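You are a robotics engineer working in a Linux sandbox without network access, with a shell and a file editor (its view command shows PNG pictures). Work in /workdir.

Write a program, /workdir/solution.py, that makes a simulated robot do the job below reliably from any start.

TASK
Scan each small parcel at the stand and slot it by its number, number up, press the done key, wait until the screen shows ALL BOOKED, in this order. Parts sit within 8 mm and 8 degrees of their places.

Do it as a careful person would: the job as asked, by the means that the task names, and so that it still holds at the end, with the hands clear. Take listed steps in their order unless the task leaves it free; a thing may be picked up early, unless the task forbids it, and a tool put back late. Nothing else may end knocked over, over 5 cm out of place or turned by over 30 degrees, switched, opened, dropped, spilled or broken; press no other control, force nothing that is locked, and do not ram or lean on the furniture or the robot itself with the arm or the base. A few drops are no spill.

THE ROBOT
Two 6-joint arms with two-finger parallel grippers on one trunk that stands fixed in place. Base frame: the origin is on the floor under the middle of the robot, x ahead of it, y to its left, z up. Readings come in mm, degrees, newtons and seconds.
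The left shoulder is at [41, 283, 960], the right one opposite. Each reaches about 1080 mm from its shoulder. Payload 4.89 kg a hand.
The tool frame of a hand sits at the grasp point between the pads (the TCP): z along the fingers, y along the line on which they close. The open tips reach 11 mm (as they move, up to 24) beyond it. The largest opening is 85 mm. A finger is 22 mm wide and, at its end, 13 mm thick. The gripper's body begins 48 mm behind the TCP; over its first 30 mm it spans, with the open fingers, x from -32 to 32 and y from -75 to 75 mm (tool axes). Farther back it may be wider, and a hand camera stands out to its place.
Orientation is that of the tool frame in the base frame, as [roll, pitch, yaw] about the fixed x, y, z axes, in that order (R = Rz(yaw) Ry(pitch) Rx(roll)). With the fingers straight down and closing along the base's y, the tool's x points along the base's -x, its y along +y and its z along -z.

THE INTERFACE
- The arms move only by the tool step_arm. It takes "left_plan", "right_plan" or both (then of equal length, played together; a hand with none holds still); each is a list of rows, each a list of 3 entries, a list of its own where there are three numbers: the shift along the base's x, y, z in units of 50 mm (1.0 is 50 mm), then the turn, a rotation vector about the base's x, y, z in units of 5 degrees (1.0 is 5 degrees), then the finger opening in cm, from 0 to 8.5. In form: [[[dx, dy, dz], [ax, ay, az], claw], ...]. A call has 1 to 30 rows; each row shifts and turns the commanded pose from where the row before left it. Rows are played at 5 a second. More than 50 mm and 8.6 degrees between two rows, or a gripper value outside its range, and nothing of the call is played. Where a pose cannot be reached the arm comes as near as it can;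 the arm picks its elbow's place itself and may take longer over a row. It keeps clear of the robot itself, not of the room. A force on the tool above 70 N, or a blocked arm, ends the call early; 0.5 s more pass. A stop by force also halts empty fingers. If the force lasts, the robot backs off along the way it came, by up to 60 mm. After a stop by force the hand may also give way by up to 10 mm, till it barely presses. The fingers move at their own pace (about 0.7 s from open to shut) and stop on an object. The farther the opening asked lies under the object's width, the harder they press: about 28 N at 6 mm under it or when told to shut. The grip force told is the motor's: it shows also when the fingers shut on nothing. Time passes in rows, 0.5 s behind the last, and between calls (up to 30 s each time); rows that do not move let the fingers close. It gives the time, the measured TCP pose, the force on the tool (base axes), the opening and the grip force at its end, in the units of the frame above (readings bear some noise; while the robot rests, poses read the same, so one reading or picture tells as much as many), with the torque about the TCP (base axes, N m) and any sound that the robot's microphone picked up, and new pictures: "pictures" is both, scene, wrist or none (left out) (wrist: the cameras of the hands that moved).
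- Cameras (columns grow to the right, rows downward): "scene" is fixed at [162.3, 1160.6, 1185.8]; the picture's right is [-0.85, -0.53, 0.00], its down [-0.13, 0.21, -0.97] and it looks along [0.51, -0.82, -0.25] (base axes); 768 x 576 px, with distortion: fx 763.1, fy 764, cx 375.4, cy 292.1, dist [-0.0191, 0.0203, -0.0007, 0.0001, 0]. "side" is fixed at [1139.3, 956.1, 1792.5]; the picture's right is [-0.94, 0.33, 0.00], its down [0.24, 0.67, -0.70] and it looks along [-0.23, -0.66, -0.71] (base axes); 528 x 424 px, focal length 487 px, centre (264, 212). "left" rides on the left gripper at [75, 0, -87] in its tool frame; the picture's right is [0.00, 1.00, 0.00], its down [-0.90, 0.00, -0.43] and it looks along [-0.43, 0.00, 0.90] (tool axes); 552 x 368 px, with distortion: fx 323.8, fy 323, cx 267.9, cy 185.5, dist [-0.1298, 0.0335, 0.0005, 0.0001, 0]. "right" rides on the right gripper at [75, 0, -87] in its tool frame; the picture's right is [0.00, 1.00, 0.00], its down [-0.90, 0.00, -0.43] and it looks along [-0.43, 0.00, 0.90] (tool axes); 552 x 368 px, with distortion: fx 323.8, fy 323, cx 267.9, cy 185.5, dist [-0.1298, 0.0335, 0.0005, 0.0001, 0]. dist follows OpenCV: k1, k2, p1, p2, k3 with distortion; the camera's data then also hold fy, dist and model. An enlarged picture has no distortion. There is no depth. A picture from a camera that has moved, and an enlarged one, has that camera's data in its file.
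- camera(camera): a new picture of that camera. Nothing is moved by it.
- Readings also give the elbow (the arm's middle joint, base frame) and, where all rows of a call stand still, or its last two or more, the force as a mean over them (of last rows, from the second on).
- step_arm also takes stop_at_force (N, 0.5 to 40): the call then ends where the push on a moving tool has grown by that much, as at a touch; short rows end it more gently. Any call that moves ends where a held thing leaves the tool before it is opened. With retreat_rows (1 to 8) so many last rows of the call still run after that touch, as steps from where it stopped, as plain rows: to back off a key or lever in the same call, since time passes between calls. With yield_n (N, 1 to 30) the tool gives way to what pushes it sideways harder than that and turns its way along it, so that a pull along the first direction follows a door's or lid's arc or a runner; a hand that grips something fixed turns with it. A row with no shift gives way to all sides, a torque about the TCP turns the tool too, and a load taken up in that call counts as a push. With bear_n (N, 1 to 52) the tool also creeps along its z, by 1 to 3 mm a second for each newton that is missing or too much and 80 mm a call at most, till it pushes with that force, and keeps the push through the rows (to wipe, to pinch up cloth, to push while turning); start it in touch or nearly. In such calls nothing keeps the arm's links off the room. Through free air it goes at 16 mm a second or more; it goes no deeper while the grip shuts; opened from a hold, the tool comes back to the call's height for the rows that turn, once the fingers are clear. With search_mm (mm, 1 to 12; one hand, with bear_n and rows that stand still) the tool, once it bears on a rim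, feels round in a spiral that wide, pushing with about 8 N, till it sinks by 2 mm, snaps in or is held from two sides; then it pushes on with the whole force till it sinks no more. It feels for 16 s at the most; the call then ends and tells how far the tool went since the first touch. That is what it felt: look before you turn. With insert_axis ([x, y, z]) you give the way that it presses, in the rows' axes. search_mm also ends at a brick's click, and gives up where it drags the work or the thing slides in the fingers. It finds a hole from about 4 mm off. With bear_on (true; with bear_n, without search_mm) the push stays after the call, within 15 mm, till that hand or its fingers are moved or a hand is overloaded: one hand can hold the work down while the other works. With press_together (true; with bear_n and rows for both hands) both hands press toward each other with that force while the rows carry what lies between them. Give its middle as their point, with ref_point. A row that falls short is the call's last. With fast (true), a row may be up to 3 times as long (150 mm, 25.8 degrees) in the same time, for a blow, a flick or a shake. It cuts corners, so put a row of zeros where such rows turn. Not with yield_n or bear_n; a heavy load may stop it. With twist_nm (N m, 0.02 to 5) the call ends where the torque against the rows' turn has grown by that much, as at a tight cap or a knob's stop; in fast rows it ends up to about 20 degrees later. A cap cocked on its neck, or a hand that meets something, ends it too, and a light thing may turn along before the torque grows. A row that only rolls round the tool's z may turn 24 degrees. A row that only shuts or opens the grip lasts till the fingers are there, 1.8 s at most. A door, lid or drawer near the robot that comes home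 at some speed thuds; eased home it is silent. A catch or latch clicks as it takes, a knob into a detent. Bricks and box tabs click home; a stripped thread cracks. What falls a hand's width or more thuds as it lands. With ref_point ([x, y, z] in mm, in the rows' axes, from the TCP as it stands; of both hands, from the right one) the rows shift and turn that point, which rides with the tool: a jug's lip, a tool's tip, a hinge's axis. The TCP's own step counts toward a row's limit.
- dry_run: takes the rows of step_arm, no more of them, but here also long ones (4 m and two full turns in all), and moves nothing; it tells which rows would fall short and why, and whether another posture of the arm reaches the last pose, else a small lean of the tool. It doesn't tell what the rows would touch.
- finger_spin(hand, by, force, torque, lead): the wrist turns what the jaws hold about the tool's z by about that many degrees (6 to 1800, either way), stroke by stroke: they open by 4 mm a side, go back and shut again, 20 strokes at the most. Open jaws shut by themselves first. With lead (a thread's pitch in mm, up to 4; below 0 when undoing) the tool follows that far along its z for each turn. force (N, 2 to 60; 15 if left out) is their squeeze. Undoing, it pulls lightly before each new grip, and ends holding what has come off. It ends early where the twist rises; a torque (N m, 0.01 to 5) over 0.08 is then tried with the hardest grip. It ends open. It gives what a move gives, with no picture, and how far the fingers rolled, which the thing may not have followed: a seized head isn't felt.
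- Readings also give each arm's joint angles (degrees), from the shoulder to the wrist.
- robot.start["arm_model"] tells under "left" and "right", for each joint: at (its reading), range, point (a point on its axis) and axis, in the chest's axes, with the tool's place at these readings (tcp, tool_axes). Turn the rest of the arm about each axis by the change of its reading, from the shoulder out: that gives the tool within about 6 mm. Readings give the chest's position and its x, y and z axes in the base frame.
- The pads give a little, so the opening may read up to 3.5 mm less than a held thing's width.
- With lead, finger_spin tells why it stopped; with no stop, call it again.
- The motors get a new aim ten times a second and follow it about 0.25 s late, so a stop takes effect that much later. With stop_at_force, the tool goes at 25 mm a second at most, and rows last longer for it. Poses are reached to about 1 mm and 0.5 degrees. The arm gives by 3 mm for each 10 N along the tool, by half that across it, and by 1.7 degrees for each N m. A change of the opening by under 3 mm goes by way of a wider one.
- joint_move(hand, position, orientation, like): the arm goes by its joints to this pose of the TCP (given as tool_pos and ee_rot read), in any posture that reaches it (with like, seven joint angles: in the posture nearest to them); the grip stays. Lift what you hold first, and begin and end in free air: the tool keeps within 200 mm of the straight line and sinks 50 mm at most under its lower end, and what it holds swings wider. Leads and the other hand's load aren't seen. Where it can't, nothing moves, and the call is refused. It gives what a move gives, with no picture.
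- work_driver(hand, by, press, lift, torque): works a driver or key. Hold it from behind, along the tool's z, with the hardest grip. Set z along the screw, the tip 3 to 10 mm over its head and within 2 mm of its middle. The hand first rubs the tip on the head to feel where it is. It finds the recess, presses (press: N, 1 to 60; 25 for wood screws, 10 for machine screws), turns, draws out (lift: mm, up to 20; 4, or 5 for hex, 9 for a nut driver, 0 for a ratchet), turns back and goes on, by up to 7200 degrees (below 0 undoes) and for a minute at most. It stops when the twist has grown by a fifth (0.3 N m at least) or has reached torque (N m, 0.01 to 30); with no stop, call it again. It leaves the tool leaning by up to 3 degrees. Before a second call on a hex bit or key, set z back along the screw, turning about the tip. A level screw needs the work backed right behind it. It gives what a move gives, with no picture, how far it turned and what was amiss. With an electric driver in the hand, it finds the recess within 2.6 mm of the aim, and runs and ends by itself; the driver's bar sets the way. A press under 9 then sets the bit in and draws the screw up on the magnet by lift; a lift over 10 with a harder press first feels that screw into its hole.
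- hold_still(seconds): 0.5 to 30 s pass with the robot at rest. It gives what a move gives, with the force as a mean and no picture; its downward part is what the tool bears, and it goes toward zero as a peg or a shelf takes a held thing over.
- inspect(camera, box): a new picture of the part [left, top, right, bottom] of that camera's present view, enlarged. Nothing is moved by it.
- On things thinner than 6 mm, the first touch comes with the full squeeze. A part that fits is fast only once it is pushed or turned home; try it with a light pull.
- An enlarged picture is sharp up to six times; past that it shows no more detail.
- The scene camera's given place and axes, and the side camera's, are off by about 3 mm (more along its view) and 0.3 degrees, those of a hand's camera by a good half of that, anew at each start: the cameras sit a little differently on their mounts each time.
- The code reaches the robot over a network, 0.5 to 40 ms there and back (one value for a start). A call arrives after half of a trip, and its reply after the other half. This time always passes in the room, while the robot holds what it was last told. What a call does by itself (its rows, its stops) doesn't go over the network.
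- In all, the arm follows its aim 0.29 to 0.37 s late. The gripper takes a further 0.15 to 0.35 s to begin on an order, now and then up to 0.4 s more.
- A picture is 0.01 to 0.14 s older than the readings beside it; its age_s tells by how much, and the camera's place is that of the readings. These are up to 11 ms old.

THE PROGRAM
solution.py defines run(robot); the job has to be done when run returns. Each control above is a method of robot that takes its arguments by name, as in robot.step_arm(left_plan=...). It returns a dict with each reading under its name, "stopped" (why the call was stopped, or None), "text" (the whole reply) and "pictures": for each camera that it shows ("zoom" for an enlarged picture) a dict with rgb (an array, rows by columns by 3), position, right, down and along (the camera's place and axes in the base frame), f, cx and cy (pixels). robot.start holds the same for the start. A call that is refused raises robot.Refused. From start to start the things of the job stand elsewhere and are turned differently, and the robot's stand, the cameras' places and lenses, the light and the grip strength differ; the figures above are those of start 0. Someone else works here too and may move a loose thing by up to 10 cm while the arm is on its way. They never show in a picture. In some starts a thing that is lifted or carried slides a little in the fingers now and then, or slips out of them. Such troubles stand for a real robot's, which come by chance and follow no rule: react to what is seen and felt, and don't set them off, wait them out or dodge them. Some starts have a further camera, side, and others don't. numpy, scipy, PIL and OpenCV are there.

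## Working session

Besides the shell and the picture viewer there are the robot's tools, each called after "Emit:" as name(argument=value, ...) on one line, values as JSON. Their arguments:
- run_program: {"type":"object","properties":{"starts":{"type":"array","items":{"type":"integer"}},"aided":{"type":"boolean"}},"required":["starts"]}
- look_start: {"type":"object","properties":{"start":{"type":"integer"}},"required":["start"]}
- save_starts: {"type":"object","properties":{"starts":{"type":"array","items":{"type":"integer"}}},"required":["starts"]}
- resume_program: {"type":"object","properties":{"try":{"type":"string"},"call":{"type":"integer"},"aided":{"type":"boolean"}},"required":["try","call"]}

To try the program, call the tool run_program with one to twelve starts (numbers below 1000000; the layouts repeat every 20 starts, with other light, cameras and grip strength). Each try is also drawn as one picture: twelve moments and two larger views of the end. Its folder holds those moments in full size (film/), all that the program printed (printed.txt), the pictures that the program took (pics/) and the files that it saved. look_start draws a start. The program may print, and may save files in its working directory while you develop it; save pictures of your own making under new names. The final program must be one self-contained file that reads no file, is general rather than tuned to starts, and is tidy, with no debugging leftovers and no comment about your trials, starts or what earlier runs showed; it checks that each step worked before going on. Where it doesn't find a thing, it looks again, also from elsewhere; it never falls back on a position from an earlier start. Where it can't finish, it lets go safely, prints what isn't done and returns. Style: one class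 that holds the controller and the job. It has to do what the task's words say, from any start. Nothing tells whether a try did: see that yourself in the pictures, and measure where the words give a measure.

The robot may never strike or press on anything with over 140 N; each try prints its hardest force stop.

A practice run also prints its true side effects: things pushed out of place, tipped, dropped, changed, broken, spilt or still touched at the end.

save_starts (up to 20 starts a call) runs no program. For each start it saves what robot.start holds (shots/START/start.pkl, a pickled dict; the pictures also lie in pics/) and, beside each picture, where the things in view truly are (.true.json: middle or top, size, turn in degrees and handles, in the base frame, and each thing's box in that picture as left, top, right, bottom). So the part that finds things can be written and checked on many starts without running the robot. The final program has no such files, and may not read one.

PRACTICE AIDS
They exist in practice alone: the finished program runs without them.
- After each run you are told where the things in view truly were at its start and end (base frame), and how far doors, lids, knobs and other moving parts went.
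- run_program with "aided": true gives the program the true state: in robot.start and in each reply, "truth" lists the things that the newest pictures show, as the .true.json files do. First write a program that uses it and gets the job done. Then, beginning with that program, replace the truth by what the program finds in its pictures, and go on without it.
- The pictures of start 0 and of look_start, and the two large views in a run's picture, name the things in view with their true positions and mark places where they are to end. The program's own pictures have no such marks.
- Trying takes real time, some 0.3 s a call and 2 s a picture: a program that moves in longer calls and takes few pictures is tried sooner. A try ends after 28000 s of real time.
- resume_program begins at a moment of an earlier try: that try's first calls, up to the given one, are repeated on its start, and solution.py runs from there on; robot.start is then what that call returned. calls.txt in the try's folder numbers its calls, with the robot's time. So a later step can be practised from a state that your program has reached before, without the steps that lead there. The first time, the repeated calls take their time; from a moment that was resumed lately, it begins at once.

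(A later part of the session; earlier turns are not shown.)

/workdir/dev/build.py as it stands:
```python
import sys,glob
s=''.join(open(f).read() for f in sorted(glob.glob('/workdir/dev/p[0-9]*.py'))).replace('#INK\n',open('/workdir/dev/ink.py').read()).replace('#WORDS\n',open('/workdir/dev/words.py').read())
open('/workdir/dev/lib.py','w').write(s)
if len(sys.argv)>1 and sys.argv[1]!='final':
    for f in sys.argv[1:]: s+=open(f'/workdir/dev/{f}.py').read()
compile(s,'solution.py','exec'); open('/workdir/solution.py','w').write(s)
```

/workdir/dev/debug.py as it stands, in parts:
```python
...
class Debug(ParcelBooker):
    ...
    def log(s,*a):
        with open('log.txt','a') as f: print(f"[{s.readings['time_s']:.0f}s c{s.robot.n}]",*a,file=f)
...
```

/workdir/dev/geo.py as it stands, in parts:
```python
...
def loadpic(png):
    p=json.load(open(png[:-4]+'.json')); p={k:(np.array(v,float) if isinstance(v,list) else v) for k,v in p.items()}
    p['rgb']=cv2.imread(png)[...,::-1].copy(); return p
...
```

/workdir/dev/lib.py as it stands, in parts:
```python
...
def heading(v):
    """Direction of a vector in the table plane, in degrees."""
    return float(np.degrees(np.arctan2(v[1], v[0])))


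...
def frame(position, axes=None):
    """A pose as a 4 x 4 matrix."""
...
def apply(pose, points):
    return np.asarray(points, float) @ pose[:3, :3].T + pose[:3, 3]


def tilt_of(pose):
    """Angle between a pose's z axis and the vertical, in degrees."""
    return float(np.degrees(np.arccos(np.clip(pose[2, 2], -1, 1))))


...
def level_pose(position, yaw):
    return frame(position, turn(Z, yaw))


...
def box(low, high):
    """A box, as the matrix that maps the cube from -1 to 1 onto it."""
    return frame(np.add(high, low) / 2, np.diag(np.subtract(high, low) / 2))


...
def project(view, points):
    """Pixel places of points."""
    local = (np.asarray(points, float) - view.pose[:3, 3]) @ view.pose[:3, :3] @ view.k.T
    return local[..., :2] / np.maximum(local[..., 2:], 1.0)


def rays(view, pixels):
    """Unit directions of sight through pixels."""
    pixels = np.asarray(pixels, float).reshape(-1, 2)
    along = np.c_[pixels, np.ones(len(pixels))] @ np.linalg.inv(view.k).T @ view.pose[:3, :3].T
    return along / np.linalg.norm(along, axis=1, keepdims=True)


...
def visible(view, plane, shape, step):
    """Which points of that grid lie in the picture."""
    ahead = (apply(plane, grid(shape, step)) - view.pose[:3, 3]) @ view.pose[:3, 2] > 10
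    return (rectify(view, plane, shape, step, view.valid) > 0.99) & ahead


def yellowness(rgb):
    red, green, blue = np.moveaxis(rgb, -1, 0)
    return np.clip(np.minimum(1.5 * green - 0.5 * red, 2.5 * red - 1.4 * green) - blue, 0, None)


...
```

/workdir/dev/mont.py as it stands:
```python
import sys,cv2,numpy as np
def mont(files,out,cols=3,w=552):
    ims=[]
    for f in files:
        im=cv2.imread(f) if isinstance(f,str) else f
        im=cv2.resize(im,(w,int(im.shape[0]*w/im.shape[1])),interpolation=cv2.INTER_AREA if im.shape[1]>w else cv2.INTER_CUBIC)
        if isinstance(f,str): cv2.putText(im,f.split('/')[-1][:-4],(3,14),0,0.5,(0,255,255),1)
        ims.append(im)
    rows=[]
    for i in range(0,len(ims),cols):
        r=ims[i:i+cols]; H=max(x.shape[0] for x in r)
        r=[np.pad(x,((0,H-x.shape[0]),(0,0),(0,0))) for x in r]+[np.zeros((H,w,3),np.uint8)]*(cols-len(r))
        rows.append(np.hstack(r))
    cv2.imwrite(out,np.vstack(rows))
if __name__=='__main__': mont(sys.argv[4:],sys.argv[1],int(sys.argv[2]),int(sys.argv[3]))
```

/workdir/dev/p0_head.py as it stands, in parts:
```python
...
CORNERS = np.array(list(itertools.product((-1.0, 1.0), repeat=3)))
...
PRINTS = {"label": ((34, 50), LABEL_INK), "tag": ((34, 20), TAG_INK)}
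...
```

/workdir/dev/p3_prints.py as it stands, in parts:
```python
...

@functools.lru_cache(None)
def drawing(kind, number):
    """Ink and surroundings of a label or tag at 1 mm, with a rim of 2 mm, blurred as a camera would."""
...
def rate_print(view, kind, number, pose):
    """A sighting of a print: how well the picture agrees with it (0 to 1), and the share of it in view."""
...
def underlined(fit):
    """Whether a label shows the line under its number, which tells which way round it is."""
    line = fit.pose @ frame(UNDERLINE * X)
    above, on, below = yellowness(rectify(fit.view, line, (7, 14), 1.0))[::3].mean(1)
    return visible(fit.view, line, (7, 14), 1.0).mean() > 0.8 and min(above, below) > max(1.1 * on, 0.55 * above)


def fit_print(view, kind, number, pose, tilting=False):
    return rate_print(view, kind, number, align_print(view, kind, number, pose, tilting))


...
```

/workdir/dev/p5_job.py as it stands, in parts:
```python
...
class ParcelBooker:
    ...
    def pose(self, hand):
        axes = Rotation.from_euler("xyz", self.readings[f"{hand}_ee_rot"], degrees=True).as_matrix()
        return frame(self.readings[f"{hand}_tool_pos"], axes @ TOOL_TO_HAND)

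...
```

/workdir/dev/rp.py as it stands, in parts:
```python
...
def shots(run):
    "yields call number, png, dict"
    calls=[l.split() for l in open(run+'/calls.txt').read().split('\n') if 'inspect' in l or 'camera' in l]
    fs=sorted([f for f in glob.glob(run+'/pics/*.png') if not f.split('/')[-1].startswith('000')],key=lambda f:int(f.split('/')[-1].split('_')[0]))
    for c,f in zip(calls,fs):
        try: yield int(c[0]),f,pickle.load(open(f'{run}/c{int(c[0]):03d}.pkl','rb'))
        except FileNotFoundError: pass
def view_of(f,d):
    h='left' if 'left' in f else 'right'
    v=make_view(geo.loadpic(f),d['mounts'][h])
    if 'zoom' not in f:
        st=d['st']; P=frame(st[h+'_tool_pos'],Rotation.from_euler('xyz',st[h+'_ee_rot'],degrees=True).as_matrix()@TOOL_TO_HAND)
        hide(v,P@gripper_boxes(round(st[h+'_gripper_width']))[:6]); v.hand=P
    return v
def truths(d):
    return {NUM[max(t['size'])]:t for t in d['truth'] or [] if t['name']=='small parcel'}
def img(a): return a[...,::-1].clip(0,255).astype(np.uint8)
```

```bash
cd /workdir; echo ==10; tail -32 runs/010_start10/log.txt | cut -c1-330; echo ==8; tail -4 runs/010_start8/log.txt | cut -c1-250; head -2 runs/010_start8/log.txt | cut -c1-250; echo == 7; grep -B4 -A4 TROUBLE runs/010_start7/log.txt | cut -c1-200; grep -h END runs/010*/log.txt;  python3 - <<'E'
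import re,glob
for f in sorted(glob.glob('/workdir/runs/010*/log.txt')):
    out=[];n=0
    for l in open(f):
        m=re.search(r'HANDLE (\d+) left slot',l)
        if m: cur=int(m[1]); n=0
        if 'screen [' in l and 'tray' not in l:
            n+=1
            if f"'SLOT', {cur}]" in l and n>1: out.append((cur,n))
    print(f[-20:],sorted(out))
E
```

```text
==10
[205s c128]   screen ['SLOT', 5] 4
c131 step_arm ['stopped in row 5 (left hand): the held thing left the tool; the commanded pose is now the measured one']
[211s c131] TROUBLE parcel 5 slipped out of the left hand ([715.0, 288.0, 783.0], 180.0, 0) [702.6 286.8 854.3]
[211s c133] SLIP {'name': 'small parcel', 'centre': [715.0, 288.0, 783.0], 'size': [125.0, 46.0, 74.0], 'yaw': 180.0, 'tilt': 0, 'foot_top_z': [746.0, 820.0]}
[237s c149] HANDLE 3 right relay cost 0.0 room 10.5 open 66 tilt 0 [ -0.   0. -14.] [ 722.2 -293.1  815. ]
[247s c152]   approach: update [ 0.1 -0.4  0. ] error [ 1.3 -0.4  1. ] room 10.5 open 66
[258s c160]   hold True [-0.4 -1.3 13.8] change [ 0.2 -1.8 -0.6] [-0.1 -0.  -0.3]
c163 step_arm ['stops so far: 1, the hardest at 70 N', 'stopped in row 6 (right hand): the force on the tool passed its limit at 70 N (the readings are from after the stop); the commanded pose is now the measured one']
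[264s c163] TROUBLE parcel 3 slipped out of the right hand ([724.0, -127.0, 784.0], -180.0, 0) [ 725.5 -126.5  851.6]
[264s c165] SLIP {'name': 'small parcel', 'centre': [724.0, -127.0, 784.0], 'size': [116.0, 42.0, 88.0], 'yaw': -180.0, 'tilt': 0, 'foot_top_z': [740.0, 828.0]}
c166 step_arm ['stops so far: 1, the hardest at 70 N', 'stopped in row 2 (right hand): the held thing left the tool; the commanded pose is now the measured one']
[265s c166] CRASH ack (most recent call last):
  File "solution.py", line 1294, in run
    try: job.run()
         ~~~~~~~^^
  File "solution.py", line 1224, in run
    self.slot_all()
    ~~~~~~~~~~~~~^^
  File "solution.py", line 1209, in slot_all
    self.recover()
    ~~~~~~~~~~~~^^
  File "solution.py", line 1179, in recover
    self.move(hand, shifted(self.pose(hand), max(0, self.table + 205 - self.pose(hand)[2, 3]) * Z))
    ~~~~~~~~~^^^^^^^^^^^^^^^^^^^^^^^^^^^^^^^^^^^^^^^^^^^^^^^^^^^^^^^^^^^^^^^^^^^^^^^^^^^^^^^^^^^^^^
  File "solution.py", line 721, in move
    self.play(hand, poses[1:] + poses[-1:])
    ~~~~~~~~~^^^^^^^^^^^^^^^^^^^^^^^^^^^^^^
  File "solution.py", line 713, in play
    raise RuntimeError(f"the {hand} arm was stopped: {reply['stopped']}")
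RuntimeError: the left arm was stopped: stopped in row 2 (right hand): the held thing left the tool; the commanded pose is now the measured one

[265s c166] END real 410 s unfinished [1, 3, 4, 6, 8, 9]
==8
[646s c390]   hold True [0.8 1.3 1.6] change [ 0.3  1.5 -0. ] [ 0.  -0.  -0.3]
[653s c394]   screen ['SLOT', 5] 9
[667s c405]   slotted [ 0.1 -0.6 73.6] -0.0 ([715.0, 137.0, 783.0], 180.0, 0)
[667s c405] END real 959 s unfinished [1]
[78s c44] tray [638.6 419.2 773.6] -0.25 scanner [926.3  10.7 929. ] -0 screen [1097.5 -223.   898.6] -1 key [721.5  11.3 766.6] mounts [ 0.9 -0.3 -0.5] [ 0.4  0.1 -2. ]
[78s c44] missing [] [(1, array([ 0.5, -1.8,  4.5])), (2, array([ 0.9,  0.5, -0.4])), (3, array([1. , 0.3, 1.5])), (4, array([1.1, 0.1, 1.3])), (5, array([ 2.3, -0.4,  0.2])), (6, array([ 0.9, -0.6,  2.2])), (7, array([ 1.4,  0.8, -0.3])), (8, array(
== 7
[84s c47]   approach: update [-0.4 -0.6 -1.6] error [ 0.4  0.3 -1.9] room 5.5 open 56
[105s c60]   screen ['SLOT', 2] 1
[118s c70]   slotted [ 0.3 -0.4 84.8] -0.2 ([716.0, 397.0, 789.0], 180.0, 0)
[118s c70] HANDLE 7 left slot cost 0.0 room 10.5 open 66 tilt 0 [  0.   0. -14.] [730.  -46.2 796.5]
[123s c74] TROUBLE parcel 7 is not where it was ([646.0, -52.0, 776.0], -164.0, 0) [729.8 -47.3 972.2]
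[136s c81] HANDLE 7 left slot cost 0.0 room 10.5 open 66 tilt 0 [  0.   0. -14.] [646.5 -53.  799.6]
[144s c84]   approach: update [-0.7  1.5 -3.4] error [-0.2  0.5 -1.8] room 10.5 open 66
[160s c94]   screen ['SLOT', 7] 2
[173s c104]   slotted [ 0.3  0.4 70.7] 0.2 ([872.0, 398.0, 782.0], -180.0, 0)
[265s c166] END real 410 s unfinished [1, 3, 4, 6, 8, 9]
[913s c571] END real 1385 s unfinished []
[882s c570] END real 1399 s unfinished []
[688s c450] END real 1051 s unfinished []
[680s c445] END real 1009 s unfinished []
[873s c543] END real 1372 s unfinished []
[955s c609] END real 1088 s unfinished [8, 10]
[696s c449] END real 1075 s unfinished []
[647s c431] END real 996 s unfinished []
[791s c515] END real 1250 s unfinished []
[670s c433] END real 1004 s unfinished []
[667s c405] END real 959 s unfinished [1]
/010_start10/log.txt []
/010_start11/log.txt [(10, 2)]
/010_start12/log.txt [(9, 2)]
/010_start13/log.txt [(1, 2)]
/010_start15/log.txt [(8, 2)]
/010_start16/log.txt [(9, 2)]
/010_start19/log.txt []
s/010_start4/log.txt [(4, 2)]
s/010_start5/log.txt [(1, 2)]
s/010_start6/log.txt [(9, 2)]
s/010_start7/log.txt [(4, 2)]
s/010_start8/log.txt []
```

View /workdir/runs/010_start19/film.png

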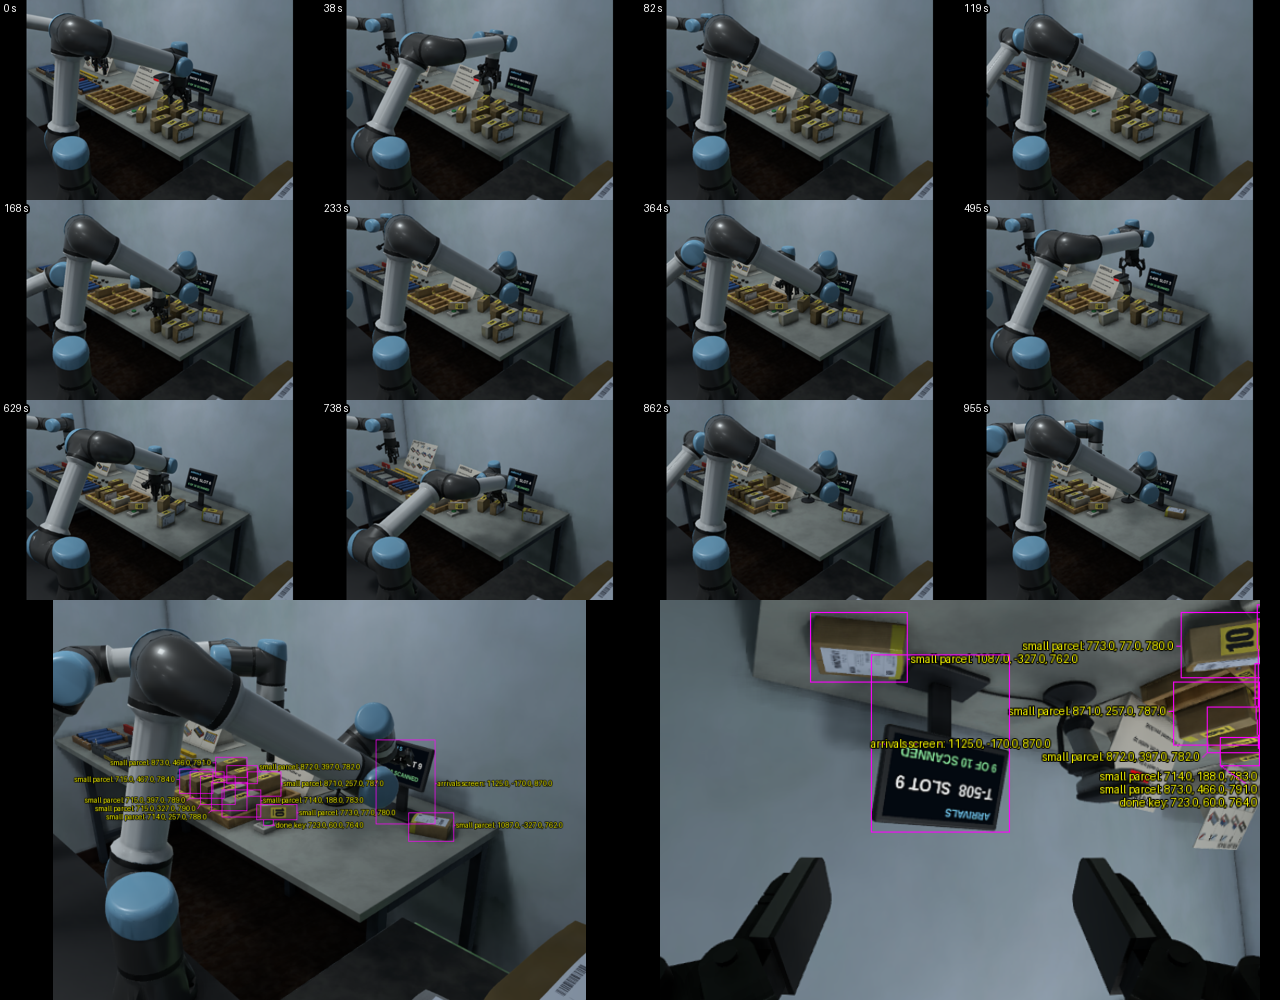

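```bash
cd /workdir; python3 - <<'E'
import sys; sys.path.insert(0,'/workdir/dev')
from rp import *
S=level_pose((927,60,929),0)
parts=[box((-4,-38,-28),(75,38,32)),box((40,-22,-125),(135,22,10)),box((40,-50,-189),(150,50,-175)),box((70,-15,-189),(135,15,-100))]
K=frame((723,60,767))@box((-35,-35,-27),(35,35,-5))
ims=[];used=[]
for run in ('runs/010_start19','runs/010_start15','runs/010_start13'):
  for c,f,d in shots(run):
    if 'zoom' in f or 'scene' in f or c<44: continue
    p=geo.loadpic(f); e=p['position']; t=apply(S,(60,0,-70))
    dirn=(t-e)/np.linalg.norm(t-e)
    if dirn@p['along']>0.88 and np.linalg.norm(t-e)<480 and all(dirn@u<0.97 for u in used):
        used.append(dirn); v=view_of(f,d); im=cv2.resize(img(v.rgb*1.6),None,fx=1.5,fy=1.5)
        for b in [S@q for q in parts]+[K]:
            q=(project(v,apply(b,CORNERS))+.5)*1.5-.5
            for i in range(8):
                for j in (1,2,4):
                    if not i&j: cv2.line(im,tuple(np.int32(q[i])),tuple(np.int32(q[i|j])),(0,255,0))
        ims.append(im)
print(len(ims)); mont(ims[:4],'pics/z1.png',2,948)
E
```

```text
3
```

View /workdir/pics/z1.png

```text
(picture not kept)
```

```bash
cd /workdir; cat > /tmp/t.py <<'E'
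import sys; sys.path.insert(0,'/workdir/dev')
from rp import *
out=[]
for run in ('runs/010_start%d'%s for s in (4,5,6,7,8,13,15,11)):
  for c,f,d in shots(run):
    if 'zoom' in f or 'scene' in f or c<40: continue
    v=view_of(f,d)
    for n,t in truths(d).items():
        if t['tilt'] or t['foot_top_z'][0]>747: continue
        P=level_pose(t['centre'][:2]+[t['foot_top_z'][1]],t['yaw'])
        if not visible(v,P,(5,3),12.).all(): continue
        a=fit_print(v,'label',n,P)
        if a.score<.9 or a.share<.8 or not underlined(a): continue
        b=fit_print(v,'label',n,a.pose,True)
        out.append((np.linalg.norm(P[:3,3]-v.pose[:3,3]),tilt_of(b.pose),b.score-a.score,a.share,a.score))
o=np.array(out)
for lo,hi in ((0,180),(180,240),(240,300),(300,380),(380,700)):
    q=o[(o[:,0]>lo)&(o[:,0]<=hi)]; print(lo,len(q),np.percentile(q[:,1],[50,90,99,100]),(np.percentile(q[:,2],[50,99,100])*100),np.percentile(q[:,4],[0,1,10,50])*100)
E
python3 /tmp/t.py
```

```text
0 161 [0.2 0.3 0.5 0.5] [0. 0. 0.] [96.7 97.1 97.4 97.8]
180 376 [0.2 0.5 0.7 1.8] [-0.   0.   0.1] [91.8 92.2 98.1 98.4]
240 78 [0.2 0.4 0.6 0.7] [-0.  0.  0.] [97.8 97.9 98.3 98.6]
300 64 [0.5 1.2 1.7 1.9] [-0.  0.  0.] [96.9 97.1 97.9 98.6]
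380 81 [0.5 1.1 1.5 2. ] [-0.   0.1  0.3] [94.7 95.1 96.1 98. ]
```

```bash
cd /workdir; cp -r dev /tmp/dev_v1; python3 -c "import cv2;print(cv2.__version__,hasattr(cv2,'approxPolyN'))"; grep -h 'hold False' runs/0{09,10}*/log.txt | head; python3 - <<'E'
p=open('dev/p3_prints.py').read()
p=p.replace('''@functools.lru_cache(None)
def search_shapes''','''def fit_label(view, number, pose):
    """Fits a label at any slope; one that is nearly level is taken to be level."""
    fit = fit_print(view, "label", number, pose, tilting=True)
    if tilt_of(fit.pose) < 3.5:
        return fit_print(view, "label", number, level_pose(fit.pose[:3, 3], heading(fit.pose[:3, 0])))
    return fit


def sloping_candidates(view):
    """For each yellow patch with four corners, the poses at which a label would look like it."""
    width, height = PRINTS["label"][0]
    corners = np.array([[-1, -1, 0], [-1, 1, 0], [1, 1, 0], [1, -1, 0]]) * (height / 2, width / 2, 0)
    yellow = yellowness(view.rgb) / (view.rgb[..., 1] + 10)
    for level in (0.2, 0.28, 0.36, 0.45):
        mask = cv2.morphologyEx(np.uint8(yellow > level), cv2.MORPH_CLOSE, np.ones((3, 3)))
        for outline in cv2.findContours(mask, cv2.RETR_EXTERNAL, cv2.CHAIN_APPROX_SIMPLE)[0]:
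            hull = cv2.convexHull(outline)
            patch = cv2.approxPolyDP(hull, 0.04 * cv2.arcLength(hull, True), True)[:, 0].astype(float)
            if len(patch) == 4 and cv2.contourArea(hull) > 250:
                fits = (cv2.solvePnPGeneric(corners, np.roll(patch, first, 0), view.k, None, flags=cv2.SOLVEPNP_IPPE)
                        for first in range(4))
                yield [view.pose @ frame(place.ravel(), cv2.Rodrigues(spin)[0])
                       for _, spins, places, _ in fits for spin, place in zip(spins, places) if np.isfinite(spin).all()]


@functools.lru_cache(None)
def search_shapes''')
open('dev/p3_prints.py','w').write(p)
E
python3 dev/build.py debug; python3 - <<'E'
import sys,time; sys.path.insert(0,'/workdir/dev')
from rp import *
for c,f,d in shots('runs/010_start19'):
    if 'zoom' in f or 'scene' in f or c<111: continue
    v=view_of(f,d); T=truths(d)
    for n,t in T.items():
        if t['tilt']<20: continue
        q=project(v,t['centre'])
        if not (40<q[0]<590 and 24<q[1]<390): continue
        t0=time.time(); best=None;k=0
        for G in sloping_candidates(v):
            G=[g for g in G if 5<g[2,3]-740<200 and g[2,2]>-0.3]
            R=sorted((rate_print(v,'label',n,g) for g in G),key=lambda r:-r.score)
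            for r in R[:2]:
                if r.score>0.4:
                    k+=1; r=fit_label(v,n,fit_label(v,n,r.pose).pose)
                    if best is None or r.score>best.score: best=r
        if best is None: print(c,f[-13:],n,None,k); continue
        print(c,f[-13:],n,'%.2f %.2f'%(best.score,best.share),underlined(best),apply(best.pose,(0,0,-t['size'][2]/2))-t['centre'],'%.0f %.0f'%(tilt_of(best.pose),heading(best.pose[:3,0])),t['tilt'],t['yaw'],k,'%.2fs'%(time.time()-t0),'inc %.0f'%np.degrees(np.arccos(-best.pose[:3,2]@rays(v,project(v,best.pose[:3,3]))[0])))
E
```

```text
4.12.0 True
[768s c494]   hold False [-0.5  0.2 13.4] change [0. 0. 0.] [0. 0. 0.]
[893s c569]   hold False [ 2.3  2.2 10.7] change [0. 0. 0.] [0. 0. 0.]
113 /138_left.png 10 0.57 1.00 False [-10.  110.9 -41.5] 58 169 71 150.0 6 0.43s inc 65
124 150_right.png 10 0.97 0.62 True [-1.4 -2.6  0.5] 67 150 71 150.0 5 0.64s inc 37
126 152_right.png 10 0.98 1.00 True [ 1.2 -1.1  0.7] 70 150 71 150.0 6 0.77s inc 46
129 /156_left.png 10 0.96 1.00 True [-1.5 -0.6  0.5] 69 150 71 150.0 4 0.51s inc 55
131 /158_left.png 10 0.95 1.00 True [ 0.1  0.7 -0.4] 70 150 71 150.0 12 0.91s inc 63
133 /160_left.png 10 0.47 1.00 False [-75.7 342.7 102.8] 75 -40 71 150.0 1 0.28s inc 58
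135 /162_left.png 10 None 0
142 170_right.png 10 0.96 0.91 True [ 0.1 -2.7 -0.2] 69 151 71 150.0 10 0.64s inc 26
144 172_right.png 10 0.98 1.00 True [ 1.6 -2.6  1.6] 70 150 71 150.0 6 0.37s inc 35
147 /176_left.png 10 0.67 1.00 False [ 78.8 109.  -33.4] 98 -3 71 150.0 4 0.25s inc 66
149 /178_left.png 10 0.62 1.00 False [ 65.  108.8 -49.7] 74 -173 71 150.0 4 0.26s inc 63
151 /180_left.png 10 0.98 1.00 True [-0.5 -0.8 -1.1] 70 150 71 150.0 7 0.42s inc 48
162 193_right.png 10 0.99 1.00 True [ 1.2 -1.3  0.2] 70 150 71 150.0 8 0.64s inc 33
172 203_right.png 10 0.99 1.00 True [ 0.7 -0.9 -0.3] 70 150 71 150.0 7 0.57s inc 33
175 /207_left.png 10 0.98 1.00 True [ 0.   0.6 -1.7] 70 150 71 150.0 7 0.53s inc 24
184 /217_left.png 10 0.99 1.00 True [ 0.3  0.1 -1.1] 70 150 71 150.0 8 0.42s inc 33
210 245_right.png 10 0.99 1.00 True [ 1.  -1.3 -0.3] 70 150 71 150.0 7 0.41s inc 31
219 255_right.png 10 0.99 1.00 True [ 1.1 -1.  -0.3] 70 150 71 150.0 6 0.33s inc 31
222 /258_left.png 10 0.98 1.00 True [ 0.4  0.6 -1.7] 70 150 71 150.0 6 0.36s inc 24
229 /265_left.png 10 0.99 1.00 True [ 0.2  0.4 -1.4] 70 150 71 150.0 6 0.44s inc 32
240 277_right.png 10 0.97 0.59 False [-1.7 -2.8 -0.5] 67 150 71 150.0 6 0.41s inc 37
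242 279_right.png 10 0.98 1.00 True [ 1.2 -1.   1. ] 70 150 71 150.0 8 0.81s inc 46
245 /282_left.png 10 0.96 1.00 True [-1.5 -0.7  0.7] 70 150 71 150.0 4 0.57s inc 55
247 /284_left.png 10 0.95 1.00 True [-0.3  0.5  1.3] 70 150 71 150.0 10 0.86s inc 64
249 /286_left.png 10 0.49 1.00 False [-75.5 342.3 102.7] 75 -39 71 150.0 3 0.31s inc 58
251 /289_left.png 10 0.43 0.75 False [-47.3 280.3  30.8] 47 -85 71 150.0 1 0.15s inc 48
258 296_right.png 10 0.93 0.92 False [ -3.1 -28.9 -24.1] 21 137 71 150.0 5 0.40s inc 27
260 298_right.png 10 0.98 1.00 True [ 1.3 -2.3  1.6] 70 150 71 150.0 6 0.42s inc 35
263 /302_left.png 10 0.69 1.00 False [ 78.3 108.7 -34. ] 96 -3 71 150.0 5 0.29s inc 65
265 /304_left.png 10 0.61 1.00 False [ 64.9 109.  -50.2] 73 -174 71 150.0 8 0.57s inc 63
267 /306_left.png 10 0.98 1.00 True [-0.6 -0.9 -1.3] 70 150 71 150.0 6 0.35s inc 47
269 /308_left.png 10 0.98 1.00 True [ 0.1  0.5 -1.5] 70 150 71 150.0 6 0.29s inc 26
276 /315_left.png 10 0.99 1.00 True [ 0.   0.4 -1.5] 70 150 71 150.0 6 0.36s inc 33
287 326_right.png 10 0.97 0.56 False [-0.9 -2.6 -0.1] 67 150 71 150.0 7 0.54s inc 37
289 328_right.png 10 0.98 1.00 True [ 1.2 -1.5  2.2] 70 150 71 150.0 6 0.71s inc 46
292 /332_left.png 10 0.96 1.00 True [-1.1 -0.9 -0.6] 69 150 71 150.0 4 0.53s inc 55
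294 /334_left.png 10 0.95 1.00 True [-0.5  0.2  0.9] 70 150 71 150.0 10 0.74s inc 64
296 /336_left.png 10 0.48 1.00 False [-76.  342.4 103.4] 75 -39 71 150.0 3 0.31s inc 58
298 /338_left.png 10 0.44 0.73 False [-48.  280.2  32.5] 48 -85 71 150.0 3 0.29s inc 48
305 345_right.png 10 0.96 0.92 True [ 0.1 -3.2  0.3] 69 150 71 150.0 6 0.47s inc 26
307 348_right.png 10 0.98 1.00 True [ 1.5 -2.6  1.8] 70 150 71 150.0 6 0.64s inc 35
310 /351_left.png 10 0.74 1.00 False [ 81.5 110.6 -44.1] 92 -0 71 150.0 7 0.48s inc 61
312 /353_left.png 10 0.61 1.00 False [ 65.2 107.5 -48.9] 74 -172 71 150.0 4 0.27s inc 63
314 /355_left.png 10 0.98 1.00 True [-0.4 -0.9 -1.6] 70 150 71 150.0 6 0.38s inc 47
316 /357_left.png 10 0.98 0.96 True [ 0.2  0.3 -1.6] 70 150 71 150.0 6 0.34s inc 26
323 /364_left.png 10 0.99 1.00 True [ 0.   0.1 -1.6] 70 150 71 150.0 6 0.37s inc 33
329 /371_left.png 10 None 0
331 /373_left.png 10 None 0
337 /379_left.png 10 None 0
348 391_right.png 10 0.99 1.00 True [ 1.  -1.1 -0.3] 70 150 71 150.0 6 0.35s inc 26
357 400_right.png 10 0.99 1.00 True [ 1.  -1.1 -0.4] 70 150 71 150.0 6 0.29s inc 25
366 /410_left.png 10 0.99 1.00 True [ 0.5  0.1 -2. ] 70 150 71 150.0 6 0.27s inc 26
395 440_right.png 10 0.99 1.00 True [ 1.3 -1.1 -0.4] 70 150 71 150.0 8 0.42s inc 25
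405 450_right.png 10 0.97 0.57 False [-1.  -2.8  0.8] 68 150 71 150.0 4 0.55s inc 38
407 452_right.png 10 0.98 1.00 True [ 1.4 -1.2  1.2] 70 150 71 150.0 9 0.65s inc 46
410 /455_left.png 10 0.96 1.00 True [-1.6 -0.4  0.8] 70 150 71 150.0 7 0.72s inc 56
412 /457_left.png 10 0.95 1.00 True [-0.3  0.4  0.8] 70 150 71 150.0 13 1.03s inc 64
414 /459_left.png 10 0.53 1.00 False [-81.5 219.1  91.2] 60 59 71 150.0 5 0.61s inc 56
416 /461_left.png 10 None 0
423 469_right.png 10 0.96 0.92 True [ -5.  -28.9 -22.5] 21 138 71 150.0 6 0.51s inc 26
425 471_right.png 10 0.98 1.00 True [ 1.6 -2.1  1.3] 70 150 71 150.0 6 0.54s inc 35
428 /474_left.png 10 0.49 1.00 False [-67.3 -45.1  74. ] 90 -25 71 150.0 3 0.37s inc 84
430 /476_left.png 10 0.63 1.00 False [ 65.  108.4 -51.6] 73 -175 71 150.0 12 1.01s inc 63
432 /478_left.png 10 0.98 1.00 True [-1.1 -1.  -0.7] 70 150 71 150.0 6 0.53s inc 48
449 /496_left.png 10 0.53 1.00 False [-68.8 218.1  47.2] 38 72 71 150.0 1 0.35s inc 60
459 /506_left.png 10 None 0
473 521_right.png 10 0.99 1.00 True [ 1.3 -0.7 -0.5] 70 150 71 150.0 6 0.42s inc 30
483 531_right.png 10 0.99 1.00 True [ 1.4 -0.8 -0.3] 70 150 71 150.0 8 0.52s inc 29
486 /534_left.png 10 0.98 0.98 True [ 0.4  0.4 -1.7] 70 150 71 150.0 4 0.24s inc 25
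495 /544_left.png 10 0.99 1.00 True [ 0.3  0.1 -1.6] 70 150 71 150.0 6 0.52s inc 34
526 576_right.png 10 0.99 1.00 True [ 1.4 -0.9 -0.1] 70 150 71 150.0 8 0.63s inc 27
533 583_right.png 10 0.99 1.00 True [ 1.4 -0.7 -0.2] 70 150 71 150.0 6 0.43s inc 28
536 /586_left.png 10 0.98 0.98 True [ 0.7  0.8 -1.4] 70 150 71 150.0 7 0.48s inc 25
543 /593_left.png 10 0.99 1.00 True [ 0.3  0.2 -1.4] 70 150 71 150.0 9 0.65s inc 34
569 620_right.png 8 None 0
572 623_right.png 8 None 0
580 631_right.png 8 None 0
582 633_right.png 10 0.97 0.51 False [-2.9 -3.1  0.8] 66 151 71 150.0 6 0.39s inc 36
584 635_right.png 10 0.98 1.00 True [ 1.2 -1.5  1.8] 70 150 71 150.0 6 0.34s inc 46
584 635_right.png 8 None 0
587 /638_left.png 10 0.96 1.00 True [-1.4 -0.5  0.1] 69 150 71 150.0 4 0.51s inc 55
589 /640_left.png 10 0.95 1.00 True [-0.2  0.3  0.8] 70 150 71 150.0 6 0.60s inc 64
589 /640_left.png 8 0.93 1.00 True [-191.5  620.8   54.6] 83 152 90 -69.0 14 1.04s inc 41
591 /642_left.png 10 0.50 1.00 False [-74.8 343.4 100.5] 74 -41 71 150.0 3 0.53s inc 58
593 /644_left.png 10 None 0
598 649_right.png 8 None 0
600 651_right.png 10 0.96 0.88 False [ 1.2  0.2 -4.7] 67 151 71 150.0 4 0.21s inc 25
600 651_right.png 8 0.44 0.94 False [-385.9  291.2   83.8] 20 50 90 -69.0 1 0.09s inc 64
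602 654_right.png 10 0.98 1.00 True [ 1.5 -2.2  1.3] 69 150 71 150.0 5 0.42s inc 35
602 654_right.png 8 0.87 0.54 True [-218.8  559.4   42.4] 0 179 90 -69.0 2 0.29s inc 59
605 /657_left.png 10 0.73 1.00 False [-1.6  0.3  0.8] 70 150 71 150.0 2 0.45s inc 77
607 /659_left.png 10 0.63 1.00 False [ 65.4 108.1 -52.2] 73 -175 71 150.0 10 0.77s inc 63
607 /659_left.png 8 0.93 1.00 True [-185.   597.8   37.2] 53 167 90 -69.0 20 1.30s inc 26
609 /661_left.png 10 0.98 1.00 True [-1.  -1.  -0.9] 70 150 71 150.0 6 0.42s inc 48
```

```bash
cd /workdir; ls; ls dev; wc -l dev/*.py; cat dev/p0_head.py dev/build.py
```

```text
dev
pics
runs
shots
solution.py
start0
base.py
base2.py
build.py
debug.py
evlab.py
geo.py
ink.py
lib.py
mkoutlines.py
mktemplates.py
mkwords.py
mont.py
p0_head.py
p1_geometry.py
p2_pictures.py
p3_prints.py
p4_screen.py
p5_job.py
rp.py
scr.py
templates0.pkl
vis.py
vt.py
words.py
    30 dev/base.py
    16 dev/base2.py
     6 dev/build.py
    64 dev/debug.py
    18 dev/evlab.py
    31 dev/geo.py
    62 dev/ink.py
  1257 dev/lib.py
    44 dev/mkoutlines.py
    33 dev/mktemplates.py
    24 dev/mkwords.py
    15 dev/mont.py
    41 dev/p0_head.py
   120 dev/p1_geometry.py
   134 dev/p2_pictures.py
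   259 dev/p3_prints.py
    48 dev/p4_screen.py
   575 dev/p5_job.py
    23 dev/rp.py
     8 dev/scr.py
   261 dev/vis.py
     6 dev/vt.py
    20 dev/words.py
  3095 total
"""Books in small parcels: scans each at the stand, stands it in its numbered slot, then presses the done key.

Lengths are in mm and angles in degrees. Poses are 4 x 4 matrices in the base frame; a parcel's pose is that of
the number label on its top, with x along the parcel and z up."""
import functools
import itertools
from types import SimpleNamespace

import cv2
import numpy as np
from scipy.ndimage import map_coordinates
from scipy.optimize import least_squares
from scipy.spatial.transform import Rotation

X, Y, Z = np.eye(3)
CORNERS = np.array(list(itertools.product((-1.0, 1.0), repeat=3)))
HANDS = ("left", "right")
NUMBERS = range(1, 11)

# The robot.
TOOL_TO_HAND = np.diag([-1.0, 1.0, -1.0])
CAMERA_PLACE, CAMERA_SLOPE = np.array([-75.0, 0.0, 87.0]), 25.5
WIDE_OPEN, SHUT = 85, 0
FINGER_REACH = 25

# The things of the job.
PARCEL_LENGTH, PARCEL_WIDTH, PARCEL_HEIGHT = 126, 46, 90  # none is larger
SLOT_PITCH, ROW_PITCH = 70, 156
TRAY_HEIGHT, SLOT_DEPTH = 34, 28
KEY_HEIGHT = 27
SCREEN_LEAN = 18

# Outlines of the numbers on the parcels' labels and the tray's tags, in fifths of a mm from the top left corner.
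#INK
PRINTS = {"label": ((34, 50), LABEL_INK), "tag": ((34, 20), TAG_INK)}
UNDERLINE = 17.3  # from the middle of a label

# Outlines of the words that matter on the screen. Its numbers are in the type of the tags.
#WORDS


import sys,glob
s=''.join(open(f).read() for f in sorted(glob.glob('/workdir/dev/p[0-9]*.py'))).replace('#INK\n',open('/workdir/dev/ink.py').read()).replace('#WORDS\n',open('/workdir/dev/words.py').read())
open('/workdir/dev/lib.py','w').write(s)
if len(sys.argv)>1 and sys.argv[1]!='final':
    for f in sys.argv[1:]: s+=open(f'/workdir/dev/{f}.py').read()
compile(s,'solution.py','exec'); open('/workdir/solution.py','w').write(s)
```

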